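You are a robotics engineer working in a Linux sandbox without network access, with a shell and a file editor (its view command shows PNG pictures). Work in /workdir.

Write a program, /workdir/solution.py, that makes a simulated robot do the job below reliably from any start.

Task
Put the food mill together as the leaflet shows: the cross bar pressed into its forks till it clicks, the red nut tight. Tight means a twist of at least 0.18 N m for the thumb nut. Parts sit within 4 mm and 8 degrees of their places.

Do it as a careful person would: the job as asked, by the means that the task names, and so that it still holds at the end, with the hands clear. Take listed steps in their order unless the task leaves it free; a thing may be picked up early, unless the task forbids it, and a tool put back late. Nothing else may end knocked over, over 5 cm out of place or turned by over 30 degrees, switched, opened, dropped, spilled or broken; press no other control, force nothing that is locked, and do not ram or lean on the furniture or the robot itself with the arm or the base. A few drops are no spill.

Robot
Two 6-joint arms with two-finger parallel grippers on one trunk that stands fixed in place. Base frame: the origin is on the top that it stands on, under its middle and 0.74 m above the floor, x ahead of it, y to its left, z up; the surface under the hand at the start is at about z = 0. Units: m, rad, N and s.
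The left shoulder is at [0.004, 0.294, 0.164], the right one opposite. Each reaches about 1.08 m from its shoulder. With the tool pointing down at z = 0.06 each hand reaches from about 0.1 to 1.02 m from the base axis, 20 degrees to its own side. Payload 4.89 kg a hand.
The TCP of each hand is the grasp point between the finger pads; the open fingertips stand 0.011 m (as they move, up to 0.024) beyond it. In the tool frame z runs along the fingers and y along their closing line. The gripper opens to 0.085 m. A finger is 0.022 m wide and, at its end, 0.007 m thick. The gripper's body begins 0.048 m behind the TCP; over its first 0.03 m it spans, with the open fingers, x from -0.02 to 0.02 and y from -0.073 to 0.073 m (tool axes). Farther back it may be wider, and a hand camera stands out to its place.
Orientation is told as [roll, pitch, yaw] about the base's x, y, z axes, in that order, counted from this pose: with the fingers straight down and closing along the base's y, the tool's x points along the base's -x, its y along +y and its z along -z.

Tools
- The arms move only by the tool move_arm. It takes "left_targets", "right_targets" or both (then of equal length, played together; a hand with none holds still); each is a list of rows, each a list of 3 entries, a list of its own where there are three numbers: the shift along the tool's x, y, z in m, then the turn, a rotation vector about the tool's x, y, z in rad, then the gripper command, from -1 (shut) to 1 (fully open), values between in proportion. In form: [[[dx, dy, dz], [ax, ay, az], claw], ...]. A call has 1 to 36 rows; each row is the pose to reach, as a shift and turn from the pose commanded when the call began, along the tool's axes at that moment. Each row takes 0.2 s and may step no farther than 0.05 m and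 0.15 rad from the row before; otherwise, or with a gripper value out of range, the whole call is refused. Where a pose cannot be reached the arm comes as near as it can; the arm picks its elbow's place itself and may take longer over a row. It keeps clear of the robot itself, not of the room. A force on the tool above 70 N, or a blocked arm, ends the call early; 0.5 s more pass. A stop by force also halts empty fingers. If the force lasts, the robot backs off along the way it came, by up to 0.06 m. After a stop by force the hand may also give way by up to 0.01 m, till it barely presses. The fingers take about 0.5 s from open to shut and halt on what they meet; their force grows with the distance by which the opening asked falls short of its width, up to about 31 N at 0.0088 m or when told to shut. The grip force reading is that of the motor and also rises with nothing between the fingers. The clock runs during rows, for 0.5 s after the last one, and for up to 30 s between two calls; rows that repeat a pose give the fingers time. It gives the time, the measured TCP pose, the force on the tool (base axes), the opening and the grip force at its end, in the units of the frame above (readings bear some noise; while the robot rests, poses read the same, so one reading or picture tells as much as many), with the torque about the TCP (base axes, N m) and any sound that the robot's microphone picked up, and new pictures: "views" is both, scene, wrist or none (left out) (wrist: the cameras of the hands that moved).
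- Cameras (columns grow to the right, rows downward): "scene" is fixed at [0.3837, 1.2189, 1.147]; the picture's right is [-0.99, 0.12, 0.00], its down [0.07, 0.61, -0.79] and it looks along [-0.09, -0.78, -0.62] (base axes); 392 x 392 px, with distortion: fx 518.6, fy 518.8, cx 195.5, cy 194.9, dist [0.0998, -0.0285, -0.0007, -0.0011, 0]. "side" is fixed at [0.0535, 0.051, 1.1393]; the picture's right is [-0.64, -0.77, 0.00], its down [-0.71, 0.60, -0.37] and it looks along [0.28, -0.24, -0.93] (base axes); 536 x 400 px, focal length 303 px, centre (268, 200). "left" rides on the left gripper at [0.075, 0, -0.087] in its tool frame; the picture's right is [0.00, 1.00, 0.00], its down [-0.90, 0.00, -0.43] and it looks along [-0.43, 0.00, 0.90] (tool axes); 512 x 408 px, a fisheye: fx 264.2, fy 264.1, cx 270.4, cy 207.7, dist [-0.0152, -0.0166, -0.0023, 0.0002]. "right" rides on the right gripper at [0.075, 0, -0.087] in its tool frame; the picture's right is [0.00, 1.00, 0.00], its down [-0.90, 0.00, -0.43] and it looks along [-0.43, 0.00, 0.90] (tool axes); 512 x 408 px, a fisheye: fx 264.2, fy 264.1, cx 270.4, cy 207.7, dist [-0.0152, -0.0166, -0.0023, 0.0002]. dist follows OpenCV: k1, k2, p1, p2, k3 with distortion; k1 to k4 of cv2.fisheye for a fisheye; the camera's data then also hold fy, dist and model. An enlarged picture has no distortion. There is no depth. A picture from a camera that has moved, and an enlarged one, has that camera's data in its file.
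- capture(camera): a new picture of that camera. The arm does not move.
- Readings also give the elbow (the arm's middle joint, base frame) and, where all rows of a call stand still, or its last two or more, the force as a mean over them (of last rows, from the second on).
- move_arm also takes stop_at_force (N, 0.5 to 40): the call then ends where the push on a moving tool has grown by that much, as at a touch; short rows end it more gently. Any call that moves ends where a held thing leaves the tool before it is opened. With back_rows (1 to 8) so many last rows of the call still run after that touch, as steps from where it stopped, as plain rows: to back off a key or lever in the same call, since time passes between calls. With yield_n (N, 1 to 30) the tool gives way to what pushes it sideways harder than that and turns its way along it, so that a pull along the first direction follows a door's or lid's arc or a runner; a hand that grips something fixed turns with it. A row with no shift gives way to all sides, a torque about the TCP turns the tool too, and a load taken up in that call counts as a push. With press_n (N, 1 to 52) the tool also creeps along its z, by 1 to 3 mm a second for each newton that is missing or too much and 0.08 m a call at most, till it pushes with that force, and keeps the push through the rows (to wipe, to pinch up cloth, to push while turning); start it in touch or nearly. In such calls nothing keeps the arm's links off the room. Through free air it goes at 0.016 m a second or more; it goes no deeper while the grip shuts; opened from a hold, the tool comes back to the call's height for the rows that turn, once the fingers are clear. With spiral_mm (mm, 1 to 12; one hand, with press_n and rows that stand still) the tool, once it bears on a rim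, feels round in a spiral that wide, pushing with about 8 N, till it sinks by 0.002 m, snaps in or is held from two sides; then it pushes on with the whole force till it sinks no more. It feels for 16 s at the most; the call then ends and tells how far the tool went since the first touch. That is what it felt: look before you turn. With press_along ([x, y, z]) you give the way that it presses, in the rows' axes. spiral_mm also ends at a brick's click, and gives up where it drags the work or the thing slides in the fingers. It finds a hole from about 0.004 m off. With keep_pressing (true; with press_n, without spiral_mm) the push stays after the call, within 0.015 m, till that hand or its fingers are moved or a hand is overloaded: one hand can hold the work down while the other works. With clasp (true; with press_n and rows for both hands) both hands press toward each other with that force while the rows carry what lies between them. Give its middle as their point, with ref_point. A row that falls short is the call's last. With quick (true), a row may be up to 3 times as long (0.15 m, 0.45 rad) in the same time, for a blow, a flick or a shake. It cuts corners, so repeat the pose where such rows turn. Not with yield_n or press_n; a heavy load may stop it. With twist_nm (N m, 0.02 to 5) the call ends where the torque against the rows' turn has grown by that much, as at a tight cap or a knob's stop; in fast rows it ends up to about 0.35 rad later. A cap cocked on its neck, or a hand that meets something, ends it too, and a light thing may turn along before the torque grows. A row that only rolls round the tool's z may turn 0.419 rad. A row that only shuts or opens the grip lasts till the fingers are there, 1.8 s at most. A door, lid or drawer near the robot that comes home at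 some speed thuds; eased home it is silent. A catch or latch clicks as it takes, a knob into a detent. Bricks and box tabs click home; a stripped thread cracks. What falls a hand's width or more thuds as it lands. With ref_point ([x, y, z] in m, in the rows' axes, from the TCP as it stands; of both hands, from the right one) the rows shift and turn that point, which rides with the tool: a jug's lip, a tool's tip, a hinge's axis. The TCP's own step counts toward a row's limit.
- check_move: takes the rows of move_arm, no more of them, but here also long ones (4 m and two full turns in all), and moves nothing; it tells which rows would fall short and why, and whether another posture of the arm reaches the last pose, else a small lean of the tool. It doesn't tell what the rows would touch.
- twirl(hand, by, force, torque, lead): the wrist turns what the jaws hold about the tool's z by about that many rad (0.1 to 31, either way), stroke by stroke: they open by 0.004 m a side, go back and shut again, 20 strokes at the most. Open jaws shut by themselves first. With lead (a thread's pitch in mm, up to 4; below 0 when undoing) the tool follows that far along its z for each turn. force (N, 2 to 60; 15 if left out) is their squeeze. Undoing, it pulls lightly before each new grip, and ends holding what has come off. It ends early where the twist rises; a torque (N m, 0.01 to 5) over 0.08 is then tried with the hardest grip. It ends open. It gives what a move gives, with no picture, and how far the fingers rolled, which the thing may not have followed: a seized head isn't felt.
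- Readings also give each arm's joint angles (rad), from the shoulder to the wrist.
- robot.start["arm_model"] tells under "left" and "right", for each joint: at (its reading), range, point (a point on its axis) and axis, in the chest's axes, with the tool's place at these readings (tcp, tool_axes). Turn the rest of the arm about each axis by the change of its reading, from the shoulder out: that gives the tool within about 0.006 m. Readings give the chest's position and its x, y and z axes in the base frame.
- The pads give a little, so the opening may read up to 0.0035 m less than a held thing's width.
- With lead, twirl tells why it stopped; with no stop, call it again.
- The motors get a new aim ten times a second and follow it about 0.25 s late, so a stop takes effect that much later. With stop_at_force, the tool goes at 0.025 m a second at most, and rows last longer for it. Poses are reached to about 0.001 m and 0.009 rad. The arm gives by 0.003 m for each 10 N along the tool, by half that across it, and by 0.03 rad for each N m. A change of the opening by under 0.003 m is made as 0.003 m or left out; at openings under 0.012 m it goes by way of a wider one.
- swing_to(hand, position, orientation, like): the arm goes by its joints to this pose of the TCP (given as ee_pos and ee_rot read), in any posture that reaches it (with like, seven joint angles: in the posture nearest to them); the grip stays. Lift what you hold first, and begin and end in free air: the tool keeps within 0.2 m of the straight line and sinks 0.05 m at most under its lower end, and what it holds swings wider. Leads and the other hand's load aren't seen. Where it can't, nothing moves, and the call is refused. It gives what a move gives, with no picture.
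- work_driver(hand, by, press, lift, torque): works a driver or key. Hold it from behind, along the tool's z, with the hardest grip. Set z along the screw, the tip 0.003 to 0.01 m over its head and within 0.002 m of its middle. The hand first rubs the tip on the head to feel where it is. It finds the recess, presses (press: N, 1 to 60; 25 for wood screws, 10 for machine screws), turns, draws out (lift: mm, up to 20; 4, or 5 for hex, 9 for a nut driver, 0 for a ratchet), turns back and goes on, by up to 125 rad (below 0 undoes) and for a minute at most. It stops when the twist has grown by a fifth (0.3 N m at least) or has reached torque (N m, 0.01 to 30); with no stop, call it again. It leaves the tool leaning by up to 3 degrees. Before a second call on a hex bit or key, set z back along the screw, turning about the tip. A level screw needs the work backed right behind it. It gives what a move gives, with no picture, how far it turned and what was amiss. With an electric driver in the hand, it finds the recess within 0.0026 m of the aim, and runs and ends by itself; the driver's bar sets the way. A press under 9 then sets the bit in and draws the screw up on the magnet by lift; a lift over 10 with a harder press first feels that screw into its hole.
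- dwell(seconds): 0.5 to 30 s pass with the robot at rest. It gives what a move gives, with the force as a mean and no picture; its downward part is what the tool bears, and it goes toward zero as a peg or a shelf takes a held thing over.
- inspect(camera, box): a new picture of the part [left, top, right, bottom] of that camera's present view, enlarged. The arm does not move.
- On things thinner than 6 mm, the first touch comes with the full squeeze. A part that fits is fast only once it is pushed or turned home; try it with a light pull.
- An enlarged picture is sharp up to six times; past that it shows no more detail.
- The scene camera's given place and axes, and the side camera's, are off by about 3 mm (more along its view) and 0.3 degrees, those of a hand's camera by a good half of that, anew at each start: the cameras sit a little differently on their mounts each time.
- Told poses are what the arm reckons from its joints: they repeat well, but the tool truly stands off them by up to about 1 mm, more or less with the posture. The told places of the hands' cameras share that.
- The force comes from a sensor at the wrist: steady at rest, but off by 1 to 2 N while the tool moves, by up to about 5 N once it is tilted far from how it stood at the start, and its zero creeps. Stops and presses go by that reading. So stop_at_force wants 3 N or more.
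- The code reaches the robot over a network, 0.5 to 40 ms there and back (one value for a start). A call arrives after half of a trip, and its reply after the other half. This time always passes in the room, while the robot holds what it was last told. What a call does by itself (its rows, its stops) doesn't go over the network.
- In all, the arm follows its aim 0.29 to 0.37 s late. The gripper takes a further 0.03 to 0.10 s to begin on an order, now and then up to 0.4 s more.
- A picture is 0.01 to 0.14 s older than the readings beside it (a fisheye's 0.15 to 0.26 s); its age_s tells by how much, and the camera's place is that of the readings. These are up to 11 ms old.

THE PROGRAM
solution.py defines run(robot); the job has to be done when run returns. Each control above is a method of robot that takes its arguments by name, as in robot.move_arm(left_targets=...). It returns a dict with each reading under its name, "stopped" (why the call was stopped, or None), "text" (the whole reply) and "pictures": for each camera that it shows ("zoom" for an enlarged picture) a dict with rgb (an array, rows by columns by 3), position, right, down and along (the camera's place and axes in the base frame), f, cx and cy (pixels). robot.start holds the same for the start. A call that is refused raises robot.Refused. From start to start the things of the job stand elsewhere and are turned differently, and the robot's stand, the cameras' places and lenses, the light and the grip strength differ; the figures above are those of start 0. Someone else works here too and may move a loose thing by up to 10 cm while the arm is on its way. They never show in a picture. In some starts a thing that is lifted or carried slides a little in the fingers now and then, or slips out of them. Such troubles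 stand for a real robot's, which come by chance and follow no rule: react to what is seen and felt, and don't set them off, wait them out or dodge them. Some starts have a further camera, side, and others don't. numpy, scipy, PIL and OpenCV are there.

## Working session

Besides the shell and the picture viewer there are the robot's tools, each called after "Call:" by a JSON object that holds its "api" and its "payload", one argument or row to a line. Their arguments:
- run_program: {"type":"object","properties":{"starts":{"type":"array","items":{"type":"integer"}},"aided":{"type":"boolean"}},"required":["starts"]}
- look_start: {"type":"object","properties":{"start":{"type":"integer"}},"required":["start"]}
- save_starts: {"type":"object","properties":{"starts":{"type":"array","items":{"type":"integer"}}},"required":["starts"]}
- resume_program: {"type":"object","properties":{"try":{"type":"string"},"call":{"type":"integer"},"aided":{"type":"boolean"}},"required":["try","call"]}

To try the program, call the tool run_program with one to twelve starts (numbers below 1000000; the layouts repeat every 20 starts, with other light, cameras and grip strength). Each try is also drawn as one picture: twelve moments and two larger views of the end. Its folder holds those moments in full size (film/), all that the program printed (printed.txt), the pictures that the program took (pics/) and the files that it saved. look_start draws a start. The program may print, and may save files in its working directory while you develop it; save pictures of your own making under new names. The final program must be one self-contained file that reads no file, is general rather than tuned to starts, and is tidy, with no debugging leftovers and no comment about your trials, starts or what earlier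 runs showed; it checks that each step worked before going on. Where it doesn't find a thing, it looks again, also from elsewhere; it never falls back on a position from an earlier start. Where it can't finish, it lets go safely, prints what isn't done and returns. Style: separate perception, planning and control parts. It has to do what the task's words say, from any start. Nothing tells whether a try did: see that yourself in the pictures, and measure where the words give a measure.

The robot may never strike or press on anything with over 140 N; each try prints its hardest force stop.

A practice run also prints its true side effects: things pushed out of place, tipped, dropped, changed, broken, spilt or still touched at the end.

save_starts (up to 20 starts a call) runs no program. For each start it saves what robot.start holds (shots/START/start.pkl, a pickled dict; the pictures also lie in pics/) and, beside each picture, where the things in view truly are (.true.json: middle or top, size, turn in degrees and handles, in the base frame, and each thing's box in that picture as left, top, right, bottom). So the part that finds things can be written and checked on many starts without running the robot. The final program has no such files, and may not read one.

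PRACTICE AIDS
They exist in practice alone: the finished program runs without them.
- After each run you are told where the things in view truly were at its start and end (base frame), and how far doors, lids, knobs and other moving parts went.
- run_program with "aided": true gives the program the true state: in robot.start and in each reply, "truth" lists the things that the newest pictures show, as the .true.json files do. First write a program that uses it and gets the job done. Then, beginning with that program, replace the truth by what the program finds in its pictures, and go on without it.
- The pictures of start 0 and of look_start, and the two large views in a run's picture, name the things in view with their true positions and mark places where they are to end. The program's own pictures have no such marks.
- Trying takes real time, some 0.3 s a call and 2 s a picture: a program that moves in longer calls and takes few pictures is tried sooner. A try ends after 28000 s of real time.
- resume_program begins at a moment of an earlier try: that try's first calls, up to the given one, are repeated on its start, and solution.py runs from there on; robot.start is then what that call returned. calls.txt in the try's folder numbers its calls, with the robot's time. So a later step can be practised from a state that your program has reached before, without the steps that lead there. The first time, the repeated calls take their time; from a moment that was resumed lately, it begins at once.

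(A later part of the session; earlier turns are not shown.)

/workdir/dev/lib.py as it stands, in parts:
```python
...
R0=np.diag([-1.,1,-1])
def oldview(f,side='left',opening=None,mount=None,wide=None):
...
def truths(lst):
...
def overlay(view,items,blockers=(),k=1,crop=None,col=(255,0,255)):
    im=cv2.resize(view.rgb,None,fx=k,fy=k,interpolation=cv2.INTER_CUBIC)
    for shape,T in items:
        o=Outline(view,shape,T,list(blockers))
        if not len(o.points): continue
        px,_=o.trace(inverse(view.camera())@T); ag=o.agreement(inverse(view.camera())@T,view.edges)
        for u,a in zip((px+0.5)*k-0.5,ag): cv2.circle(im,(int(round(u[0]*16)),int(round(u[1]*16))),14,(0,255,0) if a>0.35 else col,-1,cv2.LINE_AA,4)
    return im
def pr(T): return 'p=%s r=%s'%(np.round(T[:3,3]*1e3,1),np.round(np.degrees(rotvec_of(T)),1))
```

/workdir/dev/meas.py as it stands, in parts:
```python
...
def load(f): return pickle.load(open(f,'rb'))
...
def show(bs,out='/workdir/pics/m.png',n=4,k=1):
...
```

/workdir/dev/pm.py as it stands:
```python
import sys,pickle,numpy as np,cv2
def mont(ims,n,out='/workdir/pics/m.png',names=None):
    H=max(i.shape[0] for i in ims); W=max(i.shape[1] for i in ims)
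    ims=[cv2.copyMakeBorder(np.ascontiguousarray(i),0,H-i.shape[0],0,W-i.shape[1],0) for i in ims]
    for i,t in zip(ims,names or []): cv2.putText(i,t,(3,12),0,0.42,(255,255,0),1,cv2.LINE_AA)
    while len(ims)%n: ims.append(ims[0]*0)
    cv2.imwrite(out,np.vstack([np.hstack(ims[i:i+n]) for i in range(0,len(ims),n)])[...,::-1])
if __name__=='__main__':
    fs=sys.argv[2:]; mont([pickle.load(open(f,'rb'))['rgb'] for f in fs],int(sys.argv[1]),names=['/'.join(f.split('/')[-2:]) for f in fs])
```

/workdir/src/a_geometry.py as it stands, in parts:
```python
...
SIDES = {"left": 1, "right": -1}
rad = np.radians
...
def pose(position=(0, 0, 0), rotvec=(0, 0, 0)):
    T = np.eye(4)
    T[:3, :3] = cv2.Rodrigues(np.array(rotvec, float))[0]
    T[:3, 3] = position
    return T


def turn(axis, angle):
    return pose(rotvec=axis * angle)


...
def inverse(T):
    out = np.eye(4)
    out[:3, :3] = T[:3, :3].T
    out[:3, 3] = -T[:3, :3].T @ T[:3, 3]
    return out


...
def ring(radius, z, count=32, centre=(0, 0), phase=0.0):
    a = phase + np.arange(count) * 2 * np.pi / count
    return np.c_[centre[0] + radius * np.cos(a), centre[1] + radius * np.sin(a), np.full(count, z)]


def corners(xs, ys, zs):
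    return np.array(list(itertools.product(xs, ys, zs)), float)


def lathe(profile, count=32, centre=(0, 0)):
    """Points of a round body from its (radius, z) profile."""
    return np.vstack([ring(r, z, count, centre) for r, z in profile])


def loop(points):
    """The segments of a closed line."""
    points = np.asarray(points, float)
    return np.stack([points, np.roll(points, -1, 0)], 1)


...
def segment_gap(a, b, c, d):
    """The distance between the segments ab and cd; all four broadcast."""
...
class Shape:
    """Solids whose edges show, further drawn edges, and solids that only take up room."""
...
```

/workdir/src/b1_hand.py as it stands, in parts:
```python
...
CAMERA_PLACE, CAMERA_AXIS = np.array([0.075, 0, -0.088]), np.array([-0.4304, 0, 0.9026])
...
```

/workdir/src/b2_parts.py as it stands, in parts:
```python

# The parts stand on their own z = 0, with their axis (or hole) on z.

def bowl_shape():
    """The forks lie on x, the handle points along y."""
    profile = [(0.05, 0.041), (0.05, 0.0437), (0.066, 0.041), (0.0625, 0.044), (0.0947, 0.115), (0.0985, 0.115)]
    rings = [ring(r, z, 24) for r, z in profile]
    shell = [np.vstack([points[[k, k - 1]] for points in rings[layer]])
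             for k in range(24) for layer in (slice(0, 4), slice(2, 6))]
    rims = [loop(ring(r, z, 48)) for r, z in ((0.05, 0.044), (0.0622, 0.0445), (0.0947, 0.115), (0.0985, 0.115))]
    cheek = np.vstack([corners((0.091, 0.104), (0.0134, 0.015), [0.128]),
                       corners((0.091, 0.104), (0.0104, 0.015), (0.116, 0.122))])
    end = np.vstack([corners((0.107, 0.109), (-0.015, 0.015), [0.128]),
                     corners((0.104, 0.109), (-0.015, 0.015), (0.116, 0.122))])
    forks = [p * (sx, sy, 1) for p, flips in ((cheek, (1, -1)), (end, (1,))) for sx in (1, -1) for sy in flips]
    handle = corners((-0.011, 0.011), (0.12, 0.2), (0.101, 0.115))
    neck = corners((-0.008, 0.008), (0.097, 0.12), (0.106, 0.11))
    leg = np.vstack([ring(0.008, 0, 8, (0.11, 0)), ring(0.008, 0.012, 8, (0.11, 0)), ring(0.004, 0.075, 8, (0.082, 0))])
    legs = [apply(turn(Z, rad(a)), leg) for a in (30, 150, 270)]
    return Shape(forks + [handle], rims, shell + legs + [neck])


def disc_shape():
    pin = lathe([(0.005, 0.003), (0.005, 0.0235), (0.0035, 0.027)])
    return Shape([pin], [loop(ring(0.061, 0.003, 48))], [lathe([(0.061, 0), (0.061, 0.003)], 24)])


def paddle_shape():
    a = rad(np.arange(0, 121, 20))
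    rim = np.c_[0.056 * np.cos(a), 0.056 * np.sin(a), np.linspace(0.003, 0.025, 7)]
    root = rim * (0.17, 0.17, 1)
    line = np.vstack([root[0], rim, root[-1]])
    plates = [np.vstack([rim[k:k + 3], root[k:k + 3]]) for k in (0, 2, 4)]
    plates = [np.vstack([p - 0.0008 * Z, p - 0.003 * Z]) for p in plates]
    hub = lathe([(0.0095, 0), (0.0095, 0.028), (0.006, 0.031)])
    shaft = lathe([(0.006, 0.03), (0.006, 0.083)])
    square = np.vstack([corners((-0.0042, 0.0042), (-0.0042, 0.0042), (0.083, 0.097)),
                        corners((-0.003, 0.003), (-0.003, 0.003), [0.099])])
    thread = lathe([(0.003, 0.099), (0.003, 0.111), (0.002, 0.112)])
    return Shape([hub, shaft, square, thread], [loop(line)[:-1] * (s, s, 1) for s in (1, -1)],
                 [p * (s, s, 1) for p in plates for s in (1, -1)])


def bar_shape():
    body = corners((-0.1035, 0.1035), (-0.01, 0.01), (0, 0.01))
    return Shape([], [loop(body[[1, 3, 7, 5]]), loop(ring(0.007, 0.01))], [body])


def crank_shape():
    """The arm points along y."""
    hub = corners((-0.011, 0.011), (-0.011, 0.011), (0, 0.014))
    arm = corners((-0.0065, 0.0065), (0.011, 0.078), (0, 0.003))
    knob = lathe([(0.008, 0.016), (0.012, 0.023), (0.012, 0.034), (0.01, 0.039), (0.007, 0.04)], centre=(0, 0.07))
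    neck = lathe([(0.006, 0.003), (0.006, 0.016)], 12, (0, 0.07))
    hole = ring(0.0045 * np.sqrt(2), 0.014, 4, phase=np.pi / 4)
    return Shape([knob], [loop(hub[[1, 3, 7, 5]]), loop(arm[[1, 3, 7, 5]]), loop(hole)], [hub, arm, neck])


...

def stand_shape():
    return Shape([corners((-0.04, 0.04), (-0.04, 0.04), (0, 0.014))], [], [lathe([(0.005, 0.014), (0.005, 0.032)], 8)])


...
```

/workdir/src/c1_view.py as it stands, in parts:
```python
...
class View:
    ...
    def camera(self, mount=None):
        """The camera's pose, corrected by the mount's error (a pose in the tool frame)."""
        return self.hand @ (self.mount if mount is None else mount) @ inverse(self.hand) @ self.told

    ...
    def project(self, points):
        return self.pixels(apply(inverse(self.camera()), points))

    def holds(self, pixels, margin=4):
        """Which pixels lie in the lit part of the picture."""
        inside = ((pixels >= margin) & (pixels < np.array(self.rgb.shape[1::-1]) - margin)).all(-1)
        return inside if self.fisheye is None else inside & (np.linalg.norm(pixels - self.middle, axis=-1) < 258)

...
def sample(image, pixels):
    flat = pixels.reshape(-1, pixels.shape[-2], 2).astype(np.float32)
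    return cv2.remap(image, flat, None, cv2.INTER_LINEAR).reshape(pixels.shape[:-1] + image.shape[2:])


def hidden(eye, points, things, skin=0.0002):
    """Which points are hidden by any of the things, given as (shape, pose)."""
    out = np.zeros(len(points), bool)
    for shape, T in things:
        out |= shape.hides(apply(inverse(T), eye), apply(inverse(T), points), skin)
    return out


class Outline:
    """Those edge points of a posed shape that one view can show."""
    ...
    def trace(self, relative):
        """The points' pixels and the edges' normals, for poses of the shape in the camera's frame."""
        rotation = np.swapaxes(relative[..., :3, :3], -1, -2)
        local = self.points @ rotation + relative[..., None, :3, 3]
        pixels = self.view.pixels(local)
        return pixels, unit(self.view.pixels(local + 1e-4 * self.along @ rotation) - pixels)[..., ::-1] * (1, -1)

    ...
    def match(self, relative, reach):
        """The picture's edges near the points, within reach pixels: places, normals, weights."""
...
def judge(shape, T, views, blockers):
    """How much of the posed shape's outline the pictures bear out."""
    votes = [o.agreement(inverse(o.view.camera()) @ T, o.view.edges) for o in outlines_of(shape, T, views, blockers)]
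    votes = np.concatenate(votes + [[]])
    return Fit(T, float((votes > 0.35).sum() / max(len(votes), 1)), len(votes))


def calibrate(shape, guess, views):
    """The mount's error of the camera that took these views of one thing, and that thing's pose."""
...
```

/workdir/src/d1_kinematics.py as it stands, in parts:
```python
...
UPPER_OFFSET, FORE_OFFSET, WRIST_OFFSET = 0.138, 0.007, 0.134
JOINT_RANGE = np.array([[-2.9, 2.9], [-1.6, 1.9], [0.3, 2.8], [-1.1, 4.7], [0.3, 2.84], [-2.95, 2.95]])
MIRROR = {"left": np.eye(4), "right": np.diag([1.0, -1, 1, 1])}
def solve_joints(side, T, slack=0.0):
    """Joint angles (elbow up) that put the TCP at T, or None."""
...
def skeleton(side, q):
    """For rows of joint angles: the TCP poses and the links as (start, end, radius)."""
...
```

Call:
{"api": "run_program", "payload": {
  "starts": [1],
  "aided": true
}}

```text
start 1: the program ran to its end; ended at 340 s after 188 calls; force stops 0; side effects: none; picture: runs/021_start1/film.png
truly, at the start (base frame, m): food mill bowl middle [0.397, 0.16, 0.064], turned 3.0 degrees; sieve disc middle [0.258, -0.101, 0.014], turned -100.0 degrees; paddle middle [0.331, -0.266, 0.056], turned 23.0 degrees; mill crank middle [0.406, 0.417, 0.02], turned -3.0 degrees; cross bar middle [0.202, 0.234, 0.005], turned -73.0 degrees; thumb nut middle [0.203, 0.087, 0.008], turned 47.0 degrees; leaflet middle [0.656, 0.236, 0.133], turned -98.0 degrees; paddle stand middle [0.485, -0.1, 0.016], turned -90.0 degrees
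truly, at the end (base frame, m): food mill bowl middle [0.397, 0.16, 0.064], turned 3.0 degrees; sieve disc middle [0.258, -0.101, 0.014], turned -100.0 degrees; paddle middle [0.331, -0.266, 0.056], turned 23.0 degrees; mill crank middle [0.406, 0.417, 0.02], turned -3.0 degrees; cross bar middle [0.202, 0.234, 0.005], turned -73.0 degrees; thumb nut middle [0.203, 0.087, 0.008], turned 47.0 degrees
{'bowl': ([0.397, 0.16, 0.064], 3.0), 'disc': ([0.258, -0.101, 0.014], -100.0), 'paddle': ([0.331, -0.266, 0.056], 23.0), 'crank': ([0.406, 0.417, 0.02], -3.0), 'bar': ([0.202, 0.234, 0.005], -73.0), 'nut': ([0.203, 0.087, 0.008], 47.0), 'leaflet': ([0.656, 0.236, 0.133], -98.0), None: ([0.485, -0.1, 0.016], -90.0)}
nut 4 no ik
disc 0 no ik
```

```bash
cd /workdir; python dev/pm.py 4 runs/021_start1/paddle{0,1,2,3}_z1.pkl runs/021_start1/nut{0,2}_z0.pkl runs/021_start1/crank{1,2}_z0.pkl runs/021_start1/disc{1,2}_z1.pkl runs/021_start1/bar1_z0.pkl runs/021_start1/paddle1_z0.pkl
```

```text
(no output)
```

View /workdir/pics/m.png

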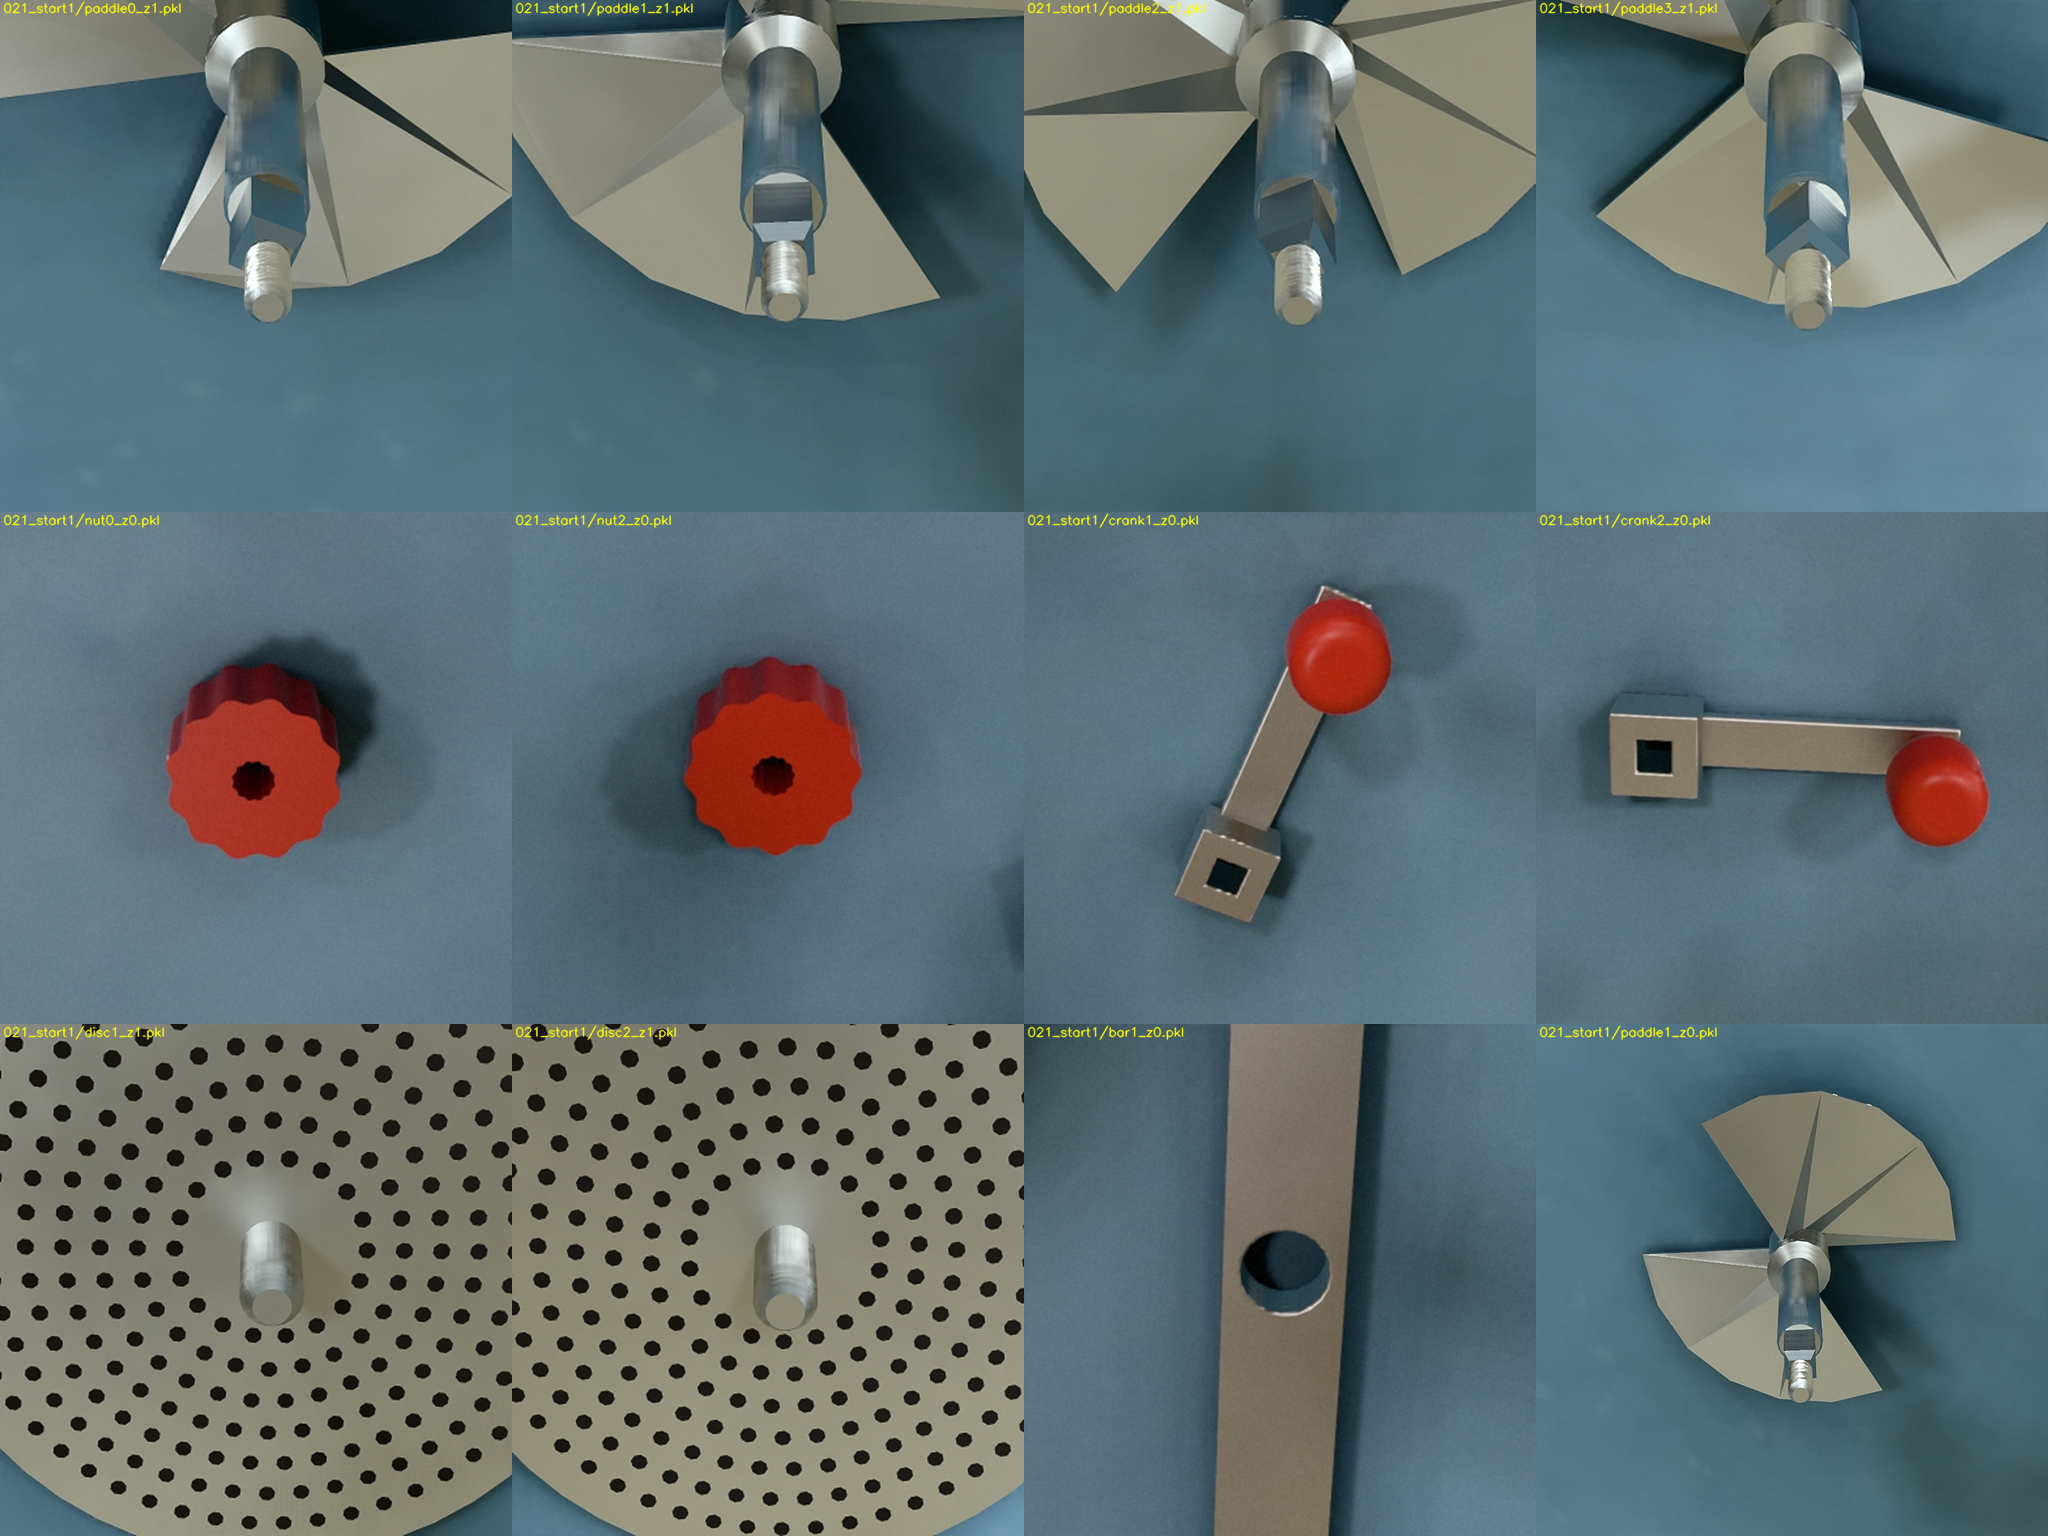

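```bash
cd /workdir/dev; cat > dims.py <<'E'
from lib import *
def cost(shape,T,views,offs,reach=3):
    c=0
    for v,o in zip(views,offs):
        ol=Outline(v,shape,pose(o)@T,[])
        if len(ol.points)<5: continue
        rel=inverse(v.camera())@pose(o)@T
        pl,n,w=ol.match(rel,reach); px,_=ol.trace(rel); d=((pl-px)*n).sum(1)
        c+=np.mean(w*np.exp(-0.5*(d/(reach/2.5))**2))
    return c/len(views)
def tune(make,p0,T,views,steps=(0.0008,0.0004,0.0002,0.0001),fixed=()):
    p=dict(p0); p.update(dx=0,dy=0,yaw=0); offs=[np.zeros(3) for v in views]
    def TT(p): return pose((p['dx'],p['dy'],0))@T@turn(Z,p['yaw']*20)
    def mk(p): return make(**{k:v for k,v in p.items() if k not in('dx','dy','yaw')})
    for st,reach in zip(steps,(10,6,4,3)):
        best=cost(mk(p),TT(p),views,offs,reach)
        for it in range(3):
            for k in p:
                if k in fixed: continue
                for s in (st,-st):
                    while True:
                        q=dict(p); q[k]+=s
                        try: c=cost(mk(q),TT(q),views,offs,reach)
                        except Exception as e: break
                        if c>best+1e-4: best,p=c,q
                        else: break
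            sh=mk(p)
            for i,v in enumerate(views):
                r=fit(sh,TT(p),[v],[0.0004,0.0004,1e-5,1e-5,1e-5,1e-5]); offs[i]=r.pose[:3,3]-TT(p)[:3,3]
            best=cost(mk(p),TT(p),views,offs,reach)
    print(round(best,3),{k:round(v*1e3,2) for k,v in p.items()}); print(np.array(offs).T[:2]*1e3)
    return mk(p),[pose(o)@TT(p) for o in offs]
MOUNT={}
B1=pose((0.397,0.16,0),Z*rad(3))@pose(-0.045*Y)
for side in SIDES:
    vs=[oldview(f'/workdir/runs/005_start1/{side}{k}{z}.pkl') for k in range(6) for z in ('','_z0')]
    MOUNT[side],T=calibrate(SHAPES['bowl'],B1,vs); 
    for v in vs: v.mount=MOUNT[side]
    print(side,pr(inverse(pose(CAMERA_PLACE))@MOUNT[side]@pose(CAMERA_PLACE)),pr(T),judge(SHAPES['bowl'],T,vs,[]).support)
def vs(pat):
    out=[]
    for f in sorted(glob.glob('/workdir/runs/021_start1/'+pat+'.pkl')):
        v=oldview(f); v.mount=MOUNT[v.src['cam']]; out.append(v)
    return out
E
cat > t6.py <<'E'
from dims import *
def crank(hw=.011,hh=.014,aw=.0065,az=.004,al=.078,ky=.07,kr=.012,k0=.016,k1=.023,k2=.034,kt=.039,ktr=.01,ho=.0045):
    hub = corners((-hw,hw), (-hw,hw), (0, hh)); arm = corners((-aw,aw), (hw, al), (0, az))
    knob = lathe([(0.008, k0), (kr, k1), (kr, k2), (ktr, kt), (0.007, 0.04)], centre=(0, ky))
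    neck = lathe([(0.006, az), (0.006, k0)], 12, (0, ky))
    hole = ring(ho * np.sqrt(2), hh, 4, phase=np.pi / 4)
    return Shape([knob], [loop(hub[[1, 3, 7, 5]]), loop(arm[[1, 3, 7, 5]]), loop(hole)], [hub, arm, neck])
import inspect
def defaults(f): return {k:v.default for k,v in inspect.signature(f).parameters.items()}
def nut(r=.0128,a=.0006,h=.016,hr=.0033,ha=.0002):
    t=np.arange(72)*2*np.pi/72; e=np.c_[np.cos(t),np.sin(t),0*t]; f=np.cos(12*t)[:,None]
    return Shape([],[loop(e*(r+a*f)+h*Z),loop(e*(hr+ha*f)+h*Z)],[lathe([(r-a,0),(r-a,h)],12)])
def paddle(hr=.0095,hz=.028,hz2=.031,sr=.006,sz=.083,q=.0042,qz=.096,q2=.003,qz2=.099,tr=.003,tz=.111,tr2=.002,tz2=.112):
    hub = lathe([(hr, 0), (hr, hz), (sr, hz2)]); shaft = lathe([(sr, hz2-.001), (sr, sz)])
    square = np.vstack([corners((-q,q), (-q,q), (sz, qz)),corners((-q2,q2), (-q2,q2), [qz2])])
    thread = lathe([(tr, qz2), (tr, tz), (tr2, tz2)])
    return Shape([hub, shaft, square, thread],[loop(ring(tr2,tz2)),loop(ring(q*2**.5,qz,4,phase=np.pi/4))])
def disc(r=.061,h=.003,pr_=.005,pz=.0235,tr=.0035,tz=.027):
    return Shape([lathe([(pr_, h), (pr_, pz), (tr, tz)])], [loop(ring(r, h, 48)),loop(ring(tr,tz))], [lathe([(r, 0), (r, h)], 24)])
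ims=[]
for f,T,pat in ((crank,pose((0.406,0.417,0),Z*rad(-3))@pose(-0.036*Y),'crank?_z0'),(nut,pose((0.203,0.087,0),Z*rad(47)),'nut?_z0'),(paddle,pose((0.331,-0.266,0),Z*rad(23)),'paddle?_z1'),(disc,pose((0.258,-0.101,0)),'disc?_z?')):
    V=vs(pat); T=fit(f(),T,V,[.002,.002,1e-5,1e-5,1e-5,.03 if f is not nut else .3]).pose; print(f.__name__,pr(T))
    sh,Ts=tune(f,defaults(f),T,V)
    ims+=[overlay(v,[(sh,t)]) for v,t in list(zip(V,Ts))[:3]]
mont(ims,4)
E
time python t6.py
```

```text
left p=[-1.5  0.5 -2.3] r=[ 0.1 -0.  -0. ] p=[399.2 115.9  -0.3] r=[0.  0.  2.9] 0.8796587337224966
right p=[-0.8 -0.8 -1.6] r=[ 0.2 -0.   0. ] p=[399.2 116.2   0.8] r=[0.  0.  2.8] 0.9011063445473019
crank p=[404.  381.5   0. ] r=[-0. -0. -3.]
0.838 {'hw': 10.9, 'hh': 15.0, 'aw': 6.3, 'az': 4.3, 'al': 78.0, 'ky': 68.8, 'kr': 11.6, 'k0': 14.6, 'k1': 21.6, 'k2': 30.7, 'kt': 37.8, 'ktr': 10.0, 'ho': 4.3, 'dx': 0.0, 'dy': 0.8, 'yaw': 0.0}
[[-0.2914 -0.049  -0.1598 -0.0791 -0.7956]
 [-0.065  -0.3298  0.0697  0.213   0.2779]]
nut p=[202.8  87.3   0. ] r=[ 0.  -0.  62.6]
0.912 {'r': 12.9, 'a': 0.6, 'h': 16.0, 'hr': 3.1, 'ha': 0.1, 'dx': 0.0, 'dy': 0.0, 'yaw': 0.0}
[[ 0.0307  0.2537  0.0241 -0.1467]
 [-0.1223  0.2017  0.0579 -0.0119]]
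paddle p=[ 330.7 -265.7    0. ] r=[-0.   0.  21.8]
0.705 {'hr': 10.4, 'hz': 29.7, 'hz2': 30.2, 'sr': 6.2, 'sz': 85.8, 'q': 4.0, 'qz': 96.7, 'q2': 2.7, 'qz2': 100.2, 'tr': 3.0, 'tz': 111.0, 'tr2': 2.0, 'tz2': 112.8, 'dx': 0.0, 'dy': 0.0, 'yaw': 0.4}
[[ 0.3144  0.1196  0.0201 -0.0469 -0.0605]
 [-0.0396  0.187   0.2213  0.2158 -0.26  ]]
disc p=[ 258.  -100.9    0. ] r=[-0.  -0.  -0.6]
0.872 {'r': 61.0, 'h': 3.8, 'pr_': 5.0, 'pz': 23.5, 'tr': 3.0, 'tz': 27.5, 'dx': 0.0, 'dy': 0.0, 'yaw': -1.9}
[[ 0.0805  0.1192 -0.0482  0.1318 -0.078  -0.0285 -0.6125 -0.8221]
 [-0.2936 -0.24   -0.1377  0.0009 -0.0426  0.0045 -0.2441 -0.099 ]]
real	0m50.167s
user	0m49.880s
sys	0m1.202s
```

View /workdir/pics/m.png

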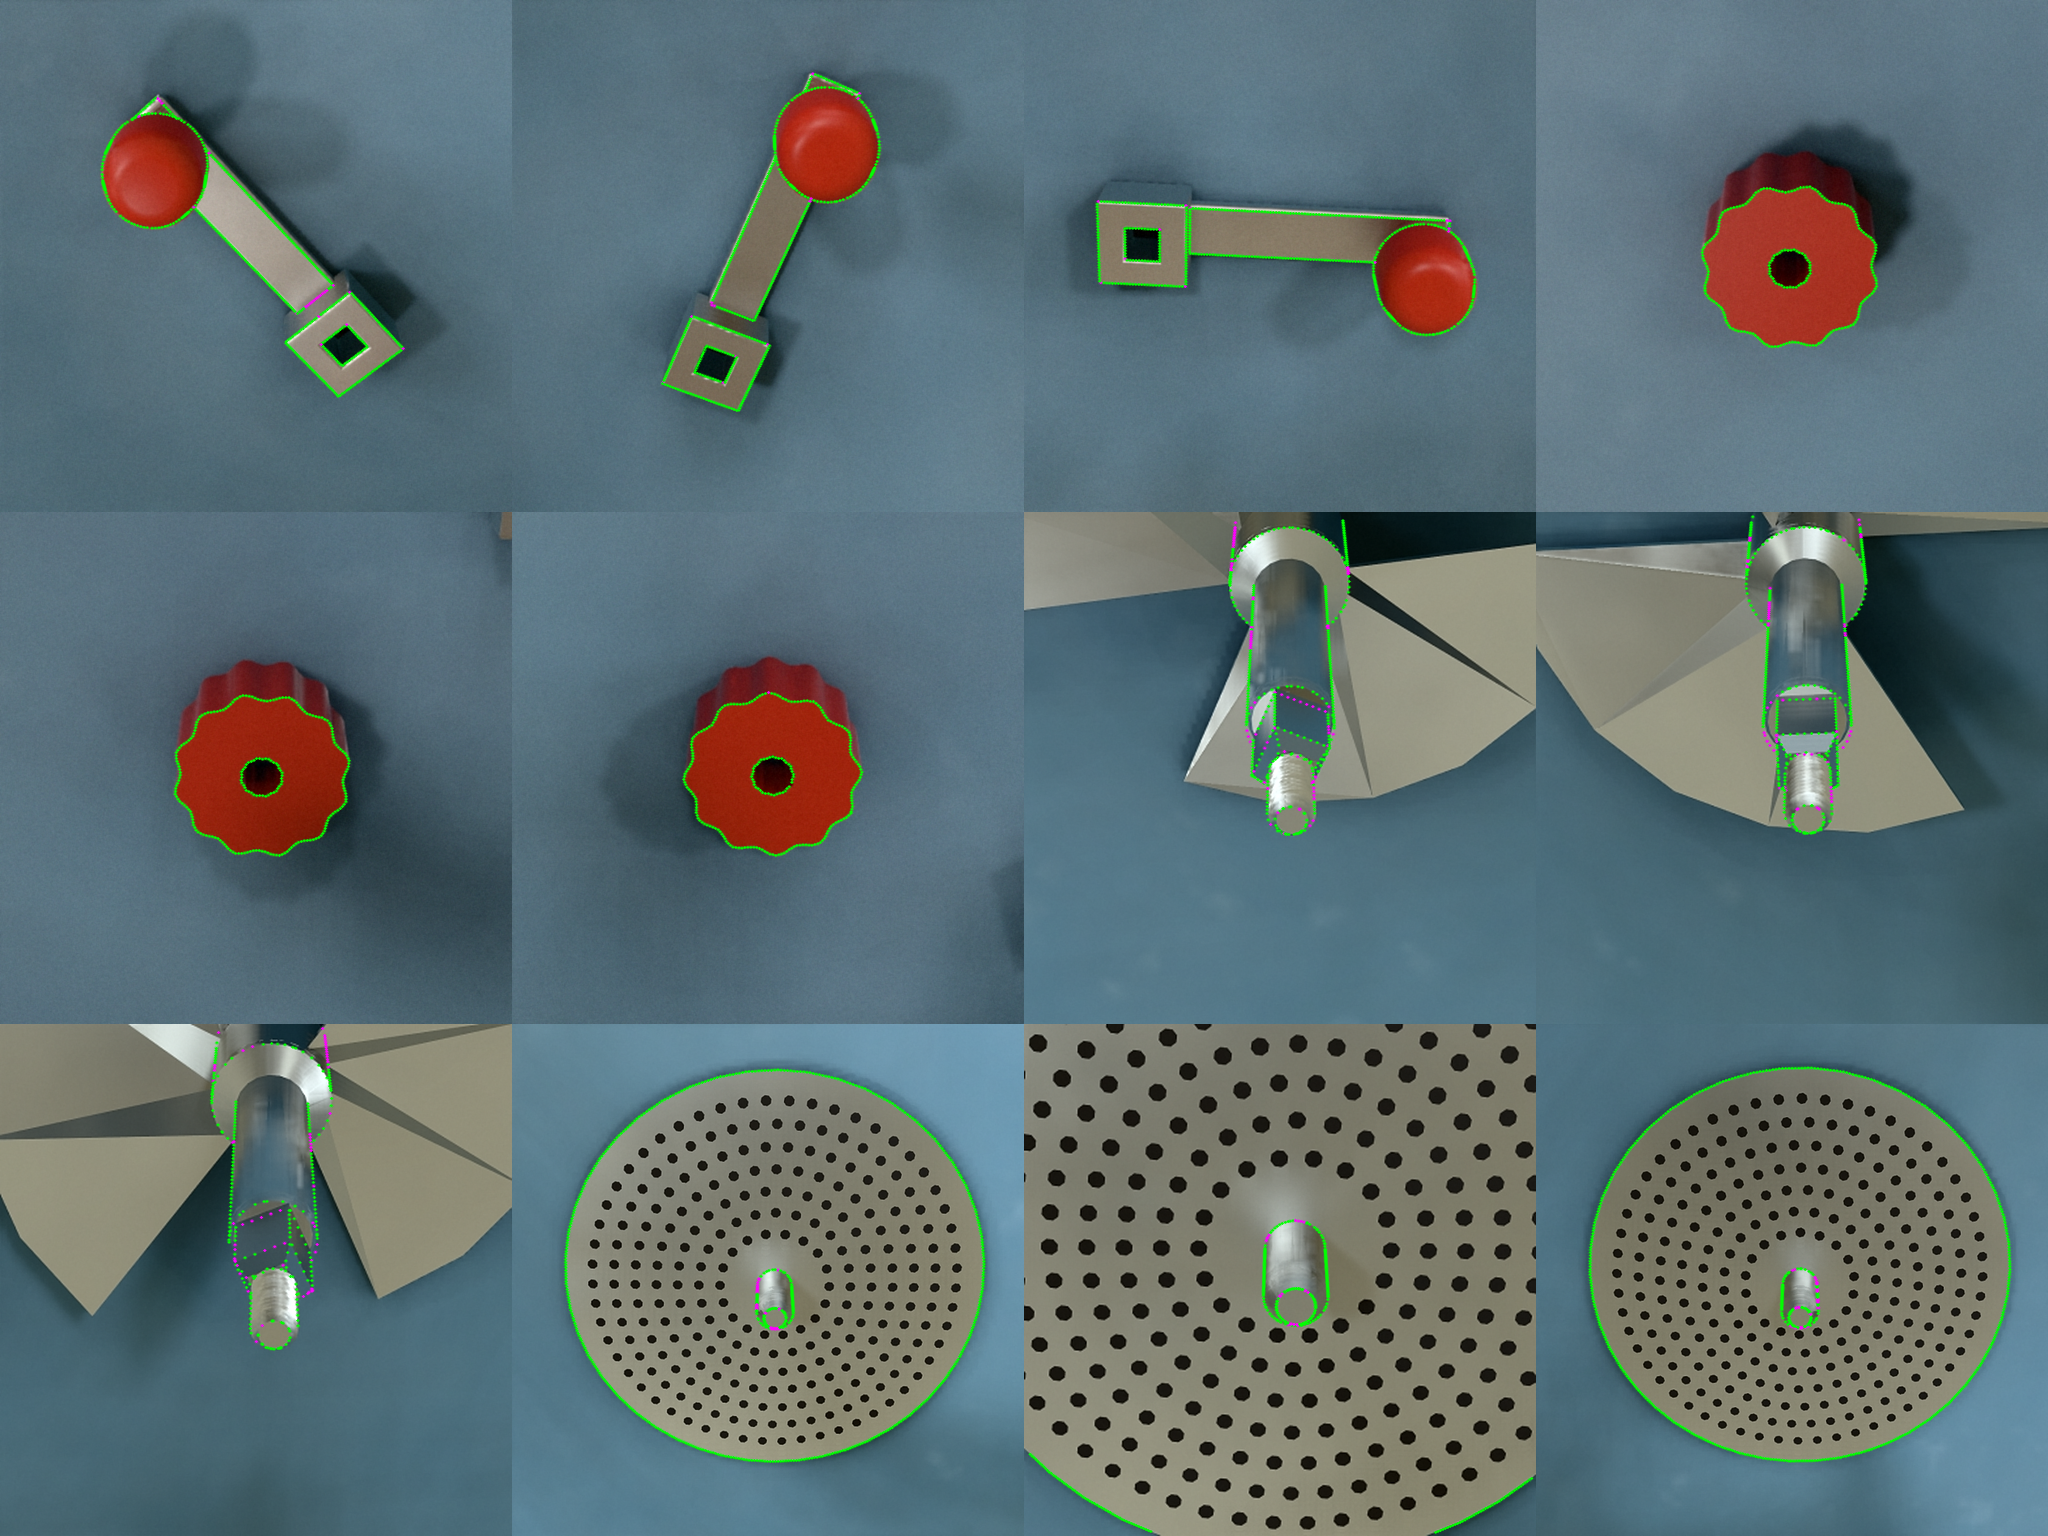

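```bash
cd /workdir; python - <<'E'
s=open('src/b2_parts.py').read()
def sub(a,b):
    global s
    assert a in s,a
    s=s.replace(a,b)
sub('''    return Shape(forks + [handle], rims, shell + legs + [neck])''','''    beds = [corners((s * 0.091, s * 0.109), (-0.015, 0.015), (0.112, 0.116)) for s in (1, -1)]
    return Shape(forks + [handle], rims, shell + legs + beds + [neck])''')
sub('''(0.005, 0.0235), (0.0035, 0.027)])
    return Shape([pin], [loop(ring(0.061, 0.003, 48))], [''','''(0.005, 0.023), (0.003, 0.027)])
    return Shape([pin], [loop(ring(0.061, 0.003, 48))], [''')
sub(s[s.index("    hub = lathe([(0.0095"):s.index("def bar_shape")],'''    hub = lathe([(0.0104, 0), (0.0104, 0.029), (0.006, 0.032)])
    shaft = lathe([(0.0061, 0.03), (0.0061, 0.085)])
    square = np.vstack([corners((-0.004, 0.004), (-0.004, 0.004), (0.085, 0.096)),
                        corners((-0.0027, 0.0027), (-0.0027, 0.0027), [0.0994])])
    thread = lathe([(0.003, 0.0994), (0.003, 0.1103), (0.002, 0.112)])
    marks = [loop(line)[:-1] * (s, s, 1) for s in (1, -1)] + [loop(ring(0.002, 0.112))]
    return Shape([hub, shaft, square, thread], marks, [p * (s, s, 1) for p in plates for s in (1, -1)])


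''')
sub(s[s.index("    hub = corners((-0.011"):s.index("def stand_shape")],'''    hub = corners((-0.011, 0.011), (-0.011, 0.011), (0, 0.0148))
    arm = corners((-0.0064, 0.0064), (0.011, 0.0785), (0, 0.0043))
    knob = lathe([(0.008, 0.015), (0.0117, 0.022), (0.0117, 0.031), (0.01, 0.038), (0.007, 0.04)], centre=KNOB[:2])
    neck = lathe([(0.006, 0.004), (0.006, 0.015)], 12, KNOB[:2])
    hole = ring(0.0061, 0.0148, 4, phase=np.pi / 4)
    return Shape([knob], [loop(hub[[1, 3, 7, 5]]), loop(arm[[1, 3, 7, 5]]), loop(hole)], [hub, arm, neck])


def nut_shape():
    flutes = np.cos(np.arange(72) * np.pi / 3)[:, None]
    top = ring(1, 0, 72) * (0.0129 + 0.0006 * flutes) + 0.016 * Z
    return Shape([], [loop(top), loop(ring(0.0031, 0.016))], [lathe([(0.0123, 0), (0.0123, 0.016)], 12)])


''')
sub("# The parts stand on their own z = 0, with their axis (or hole) on z.\n","# The parts stand on their own z = 0, with their axis (or hole) on z.\nKNOB = np.array([0, 0.069, 0.028])\n\n")
open('src/b2_parts.py','w').write(s)
E
cat > src/c2_find.py <<'E'


CELL, GRID_START, GRID_SIZE = 0.003, np.array([-0.15, -1.0]), (400, 660)
BARE, METAL, RED, WOOD, FILLED = range(5)


def ramp(values, low, high):
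    return np.clip((values - low) / (high - low), 0, 1)


class ColourView:
    """What each pixel of a wide view shows (bare table, metal, red, wood), and which pixels count."""

    def __init__(self, view, links):
        self.view, self.eye = view, view.eye
        logs = np.log(cv2.GaussianBlur(view.rgb.astype(np.float32), (0, 0), 0.7) + 6)
        pixels = np.stack(np.meshgrid(*(np.arange(0.5, n, 2) for n in view.rgb.shape[1::-1])), -1)
        self.size, pixels = pixels.shape[:2], pixels.reshape(-1, 2)
        flat = (pixels - view.middle) / view.focal
        bent, angles = np.linalg.norm(flat, axis=1) + 1e-9, np.linspace(0, 1.4, 100)
        angle = np.interp(bent, view.bent(angles), angles)
        rays = np.c_[flat * (np.sin(angle) / bent)[:, None], np.cos(angle)] @ view.camera()[:3, :3].T
        self.ground = self.eye + rays * (self.eye[2] / np.maximum(-rays[:, 2], 0.05))[:, None]
        self.open = view.holds(pixels) & (rays[:, 2] < -0.3)
        self.cover([(view.fingers, view.hand)], 0.002)
        for a, b, radius in links:
            self.open[self.open] &= segment_gap(self.eye, self.ground[self.open], a, b) > radius + 0.008
        hues = np.dstack([logs[..., 0] - logs[..., 1], logs[..., 0] - logs[..., 2]])
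        samples = sample(hues, pixels)[self.open]
        hues -= np.median(samples[samples[:, 1] < np.percentile(samples[:, 1], 10) + 0.15], 0)
        filled, red = ramp(hues[..., 1], 0.17, 0.33), ramp(hues[..., 0], 0.65, 0.95)
        wood = ramp(hues[..., 1], 0.85, 1.1) * (1 - red)
        self.colours = np.dstack([1 - filled, filled * (1 - red - wood), red, wood]).astype(np.float32)

    def cover(self, things, margin):
        self.open[self.open] &= ~hidden(self.eye, self.ground[self.open], things, -margin)

    def at(self, points):
        """The colours at points in space, and how much this view counts there."""
        pixels = self.view.project(points)
        shown = sample(self.open.reshape(self.size).astype(np.float32), pixels / 2 - 0.25) > 0.99
        offset = points - self.eye
        return sample(self.colours, pixels), shown * offset[..., 2] ** 2 / (offset ** 2).sum(-1) ** 2


def patch(xs, ys, z, step=0.008):
    return corners(*(np.linspace(a, b, int((b - a) / step) + 1 + (b > a)) for a, b in (xs, ys)), [z])


def fan(radii, degrees, z):
    """Points on opposite sectors."""
    return np.array([(s * r * np.cos(a), s * r * np.sin(a), z) for r in radii for a in rad(degrees) for s in (1, -1)])


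def border(half_x, half_y, step, centre=(0, 0, 0)):
    sides = [patch((x, x), (-half_y, half_y), 0, step) for x in (-half_x, half_x)]
    return np.vstack(sides + [patch((-half_x, half_x), (y, y), 0, step) for y in (-half_y, half_y)]) + centre


# For each thing: the turns to try, and the colours that groups of its points must show. The first group leads.
PATTERNS = {
    "bowl": (range(0, 360, 3), [(RED, patch((-0.004, 0.004), (0.127, 0.195), 0.11)), (FILLED, ring(0.092, 0.11, 24)),
                                (FILLED, ring(0.057, 0.045, 16)), (BARE, ring(0.125, 0.11, 24)),
                                (BARE, border(0.02, 0.05, 0.02, (0, 0.165, 0.11)))]),
    "leaflet": (range(0, 360, 4), [(FILLED, patch((-0.2, 0.2), (-0.088, -0.05), 0, 0.04)),
                                   (FILLED, patch((-0.2, 0.2), (0, 0), 0.2, 0.04)),
                                   (BARE, patch((-0.2, 0.2), (-0.107, -0.107), 0, 0.03)),
                                   (BARE, corners((-0.222, 0.222), (-0.09, -0.07), [0]))]),
    "stand": (range(0, 90, 6), [(WOOD, patch((-0.034, 0.034), (-0.034, 0.034), 0.015, 0.02)),
                                (BARE, border(0.05, 0.05, 0.02))]),
    "crank": (range(0, 360, 5), [(RED, ring(0.005, 0.03, 6, KNOB[:2])), (METAL, ring(0.008, 0.015, 8)),
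                                 (METAL, patch((-0.002, 0.002), (0.016, 0.05), 0)),
                                 (BARE, border(0.02, 0.057, 0.015, (0, 0.036, 0)))]),
    "bar": (range(0, 180, 2), [(METAL, patch((-0.097, 0.097), (-0.004, 0.004), 0.015, 0.012)),
                               (BARE, corners(np.linspace(-0.1, 0.1, 9), (-0.018, 0.018), [0])),
                               (BARE, corners((-0.112, 0.112), (-0.004, 0.004), [0.015]))]),
    "disc": ([0], [(METAL, lathe([(0.02, 0), (0.04, 0)], 16)), (METAL, ring(0.055, 0)), (BARE, ring(0.068, 0))]),
    "paddle": (range(0, 180, 6), [(METAL, fan((0.025, 0.037, 0.048), np.arange(12, 110, 12), 0.015)),
                                  (BARE, fan((0.035, 0.05), (137, 150, 163), 0.015)), (BARE, ring(0.066, 0.015))]),
    "nut": ([0], [(RED, ring(0.007, 0.015, 10)), (BARE, ring(0.021, 0.015, 16))]),
}


class Overview:
    """Wide views laid over each other on level grids, to find things by their colours."""

    def __init__(self, views):
        self.views, self.layers = views, {}
        self.cells = np.moveaxis(np.indices(GRID_SIZE), 0, -1) * CELL + GRID_START

    def cover(self, things):
        for view in self.views:
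            view.cover(things, 0.003)
        self.layers = {}

    def layer(self, z):
        """The share of each colour in each cell at that height, times whether it was seen; and that."""
        if z not in self.layers:
            seen = [view.at(np.dstack([self.cells, np.full(GRID_SIZE, z)])) for view in self.views]
            colours, weights = np.array([c for c, _ in seen]), np.array([w for _, w in seen], np.float32)
            weights /= weights.sum(0) + 1e-9
            mean = (colours * weights[..., None]).sum(0)
            bare = (colours[..., BARE] * ramp(weights, 0.05, 0.15)).max(0)
            known = weights.sum(0)
            self.layers[z] = np.dstack([bare, mean[..., 1:], known - bare, known]).astype(np.float32)
        return self.layers[z]

    def table(self):
        """The corners of the table top."""
        bare = cv2.morphologyEx((self.layer(0)[..., BARE] > 0.5).astype(np.uint8), cv2.MORPH_OPEN, np.ones((7, 7)))
        top = max(cv2.findContours(bare, cv2.RETR_EXTERNAL, cv2.CHAIN_APPROX_SIMPLE)[0], key=cv2.contourArea)
        return cv2.boxPoints(cv2.minAreaRect(top))[:, ::-1] * CELL + GRID_START

    def scores(self, groups, places, rotation):
        score = np.ones(len(places))
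        for colour, points in groups:
            alive = score > 0.15
            if alive.any():
                at = (places[alive, None] + (points @ rotation.T)[:, :2] - GRID_START) / CELL
                found = sample(self.layer(points[0, 2])[..., [colour, -1]], at[..., ::-1]).mean(1)
                score[alive] *= (found[:, 0] + 0.05) / (found[:, 1] + 0.1)
        return score

    def candidates(self, name, allowed, count=3):
        """The likeliest poses of a thing, each with its score; allowed(places) says where it may lie."""
        degrees, groups = PATTERNS[name]
        colour, points = groups[0]
        lead = self.cells[self.layer(points[0, 2])[..., colour] > 0.4]
        lead = lead[allowed(lead)]
        lead = lead[::1 + len(lead) // 4000]
        rows = [np.zeros((0, 4))]
        for yaw in rad(degrees) if len(lead) else ():
            rotation = turn(Z, yaw)[:3, :3]
            places = lead - (rotation @ points[len(points) // 2])[:2]
            rows.append(np.c_[places, np.full(len(places), yaw), self.scores(groups, places, rotation)])
        rows, found = np.vstack(rows), []
        while len(found) < count and len(rows) and rows[:, 3].max() > 0.15:
            x, y, yaw, score = rows[rows[:, 3].argmax()]
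            found.append((score, pose((x, y, 0), yaw * Z)))
            rows = rows[np.hypot(rows[:, 0] - x, rows[:, 1] - y) > 0.03]
        return found
E
sed -i 's/\[0.3, 2.8\]/[0.3, 2.75]/' src/d1_kinematics.py
cat >> src/d1_kinematics.py <<'E'


MAST = [(np.array(a), np.array(b), r) for a, b, r in (
    ((0, 0, 0), (0, 0, 0.07), 0.047), ((-0.1, 0, 0.097), (0.055, 0, 0.097), 0.035), ((0, 0, 0.1), (-0.17, 0, 1.1), 0.02))]
E
cat >> dev/lib.py <<'E'
def tool_of(read,side):
    T=pose(read[side+'_ee_pos']); T[:3,:3]=Rotation.from_euler('xyz',read[side+'_ee_rot']).as_matrix()@R0; return T
def survey_views(d):
    out=[]
    for side in SIDES:
        for k in range(3):
            v=oldview(f'{d}/{side}{k}.pkl'); other='right' if side=='left' else 'left'; s=SIDES[other]
            q=solve_joints(side,v.hand,0.3)
            H=pose((0.33,0.34*s,0.42)); H[:3,:3]=Rotation.from_euler('y',rad(10) if other=='left' else 0).as_matrix()@R0
            q2=solve_joints(other,H,0.3)
            links=[(a[0],b[0],r) for a,b,r in skeleton(side,q)[1][:6]+skeleton(other,q2)[1]]+MAST
            v.links=links; v.side=side; out.append(v)
    return out
def survey_truth(d):
    tr={}
    for side in SIDES:
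        for k in range(3): tr.update(truths(pickle.load(open(f'{d}/{side}{k}.pkl','rb'))['read']['truth']))
    return tr
DIRS=sorted(glob.glob('/workdir/runs/01[67]_start*'),key=lambda d:int(d.split('start')[1])%20)
E
cat > dev/t7.py <<'E'
from lib import *
ims=[]
for d in [DIRS[i] for i in map(int,sys.argv[1:])]:
    V=survey_views(d); t=time.time()
    C=[ColourView(v,v.links) for v in V]; print(time.time()-t)
    O=Overview(C); L=O.layer(0); print(time.time()-t,O.table())
    def vis(L): return (np.dstack([L[...,1]+L[...,2]+L[...,3],L[...,1]+0.6*L[...,3],L[...,1]+0.4*L[...,0]])*255).clip(0,255).astype(np.uint8)[::-1,::-1]
    ims+=[vis(L),vis(O.layer(0.11))]
    c=C[0]; ims.append((c.view.rgb*(0.4+0.6*cv2.resize(c.open.reshape(c.size).astype(np.float32),None,fx=2,fy=2))[...,None]).astype(np.uint8))
mont(ims,3)
E
cd dev; python t7.py 4 9 14
```

```text
Traceback (most recent call last):
  File "/workdir/dev/t7.py", line 5, in <module>
    C=[ColourView(v,v.links) for v in V]; print(time.time()-t)
       ~~~~~~~~~~^^^^^^^^^^^
  File "/workdir/src/c2_find.py", line 29, in __init__
    samples = sample(hues, pixels)[self.open]
              ~~~~~~^^^^^^^^^^^^^^
  File "/workdir/src/c1_view.py", line 70, in sample
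    return cv2.remap(image, flat, None, cv2.INTER_LINEAR).reshape(pixels.shape[:-1] + image.shape[2:])
           ~~~~~~~~~^^^^^^^^^^^^^^^^^^^^^^^^^^^^^^^^^^^^^
cv2.error: OpenCV(4.12.0) /io/opencv/modules/imgproc/src/imgwarp.cpp:1713: error: (-215:Assertion failed) dst.cols < SHRT_MAX && dst.rows < SHRT_MAX && src.cols < SHRT_MAX && src.rows < SHRT_MAX in function 'remap'
```

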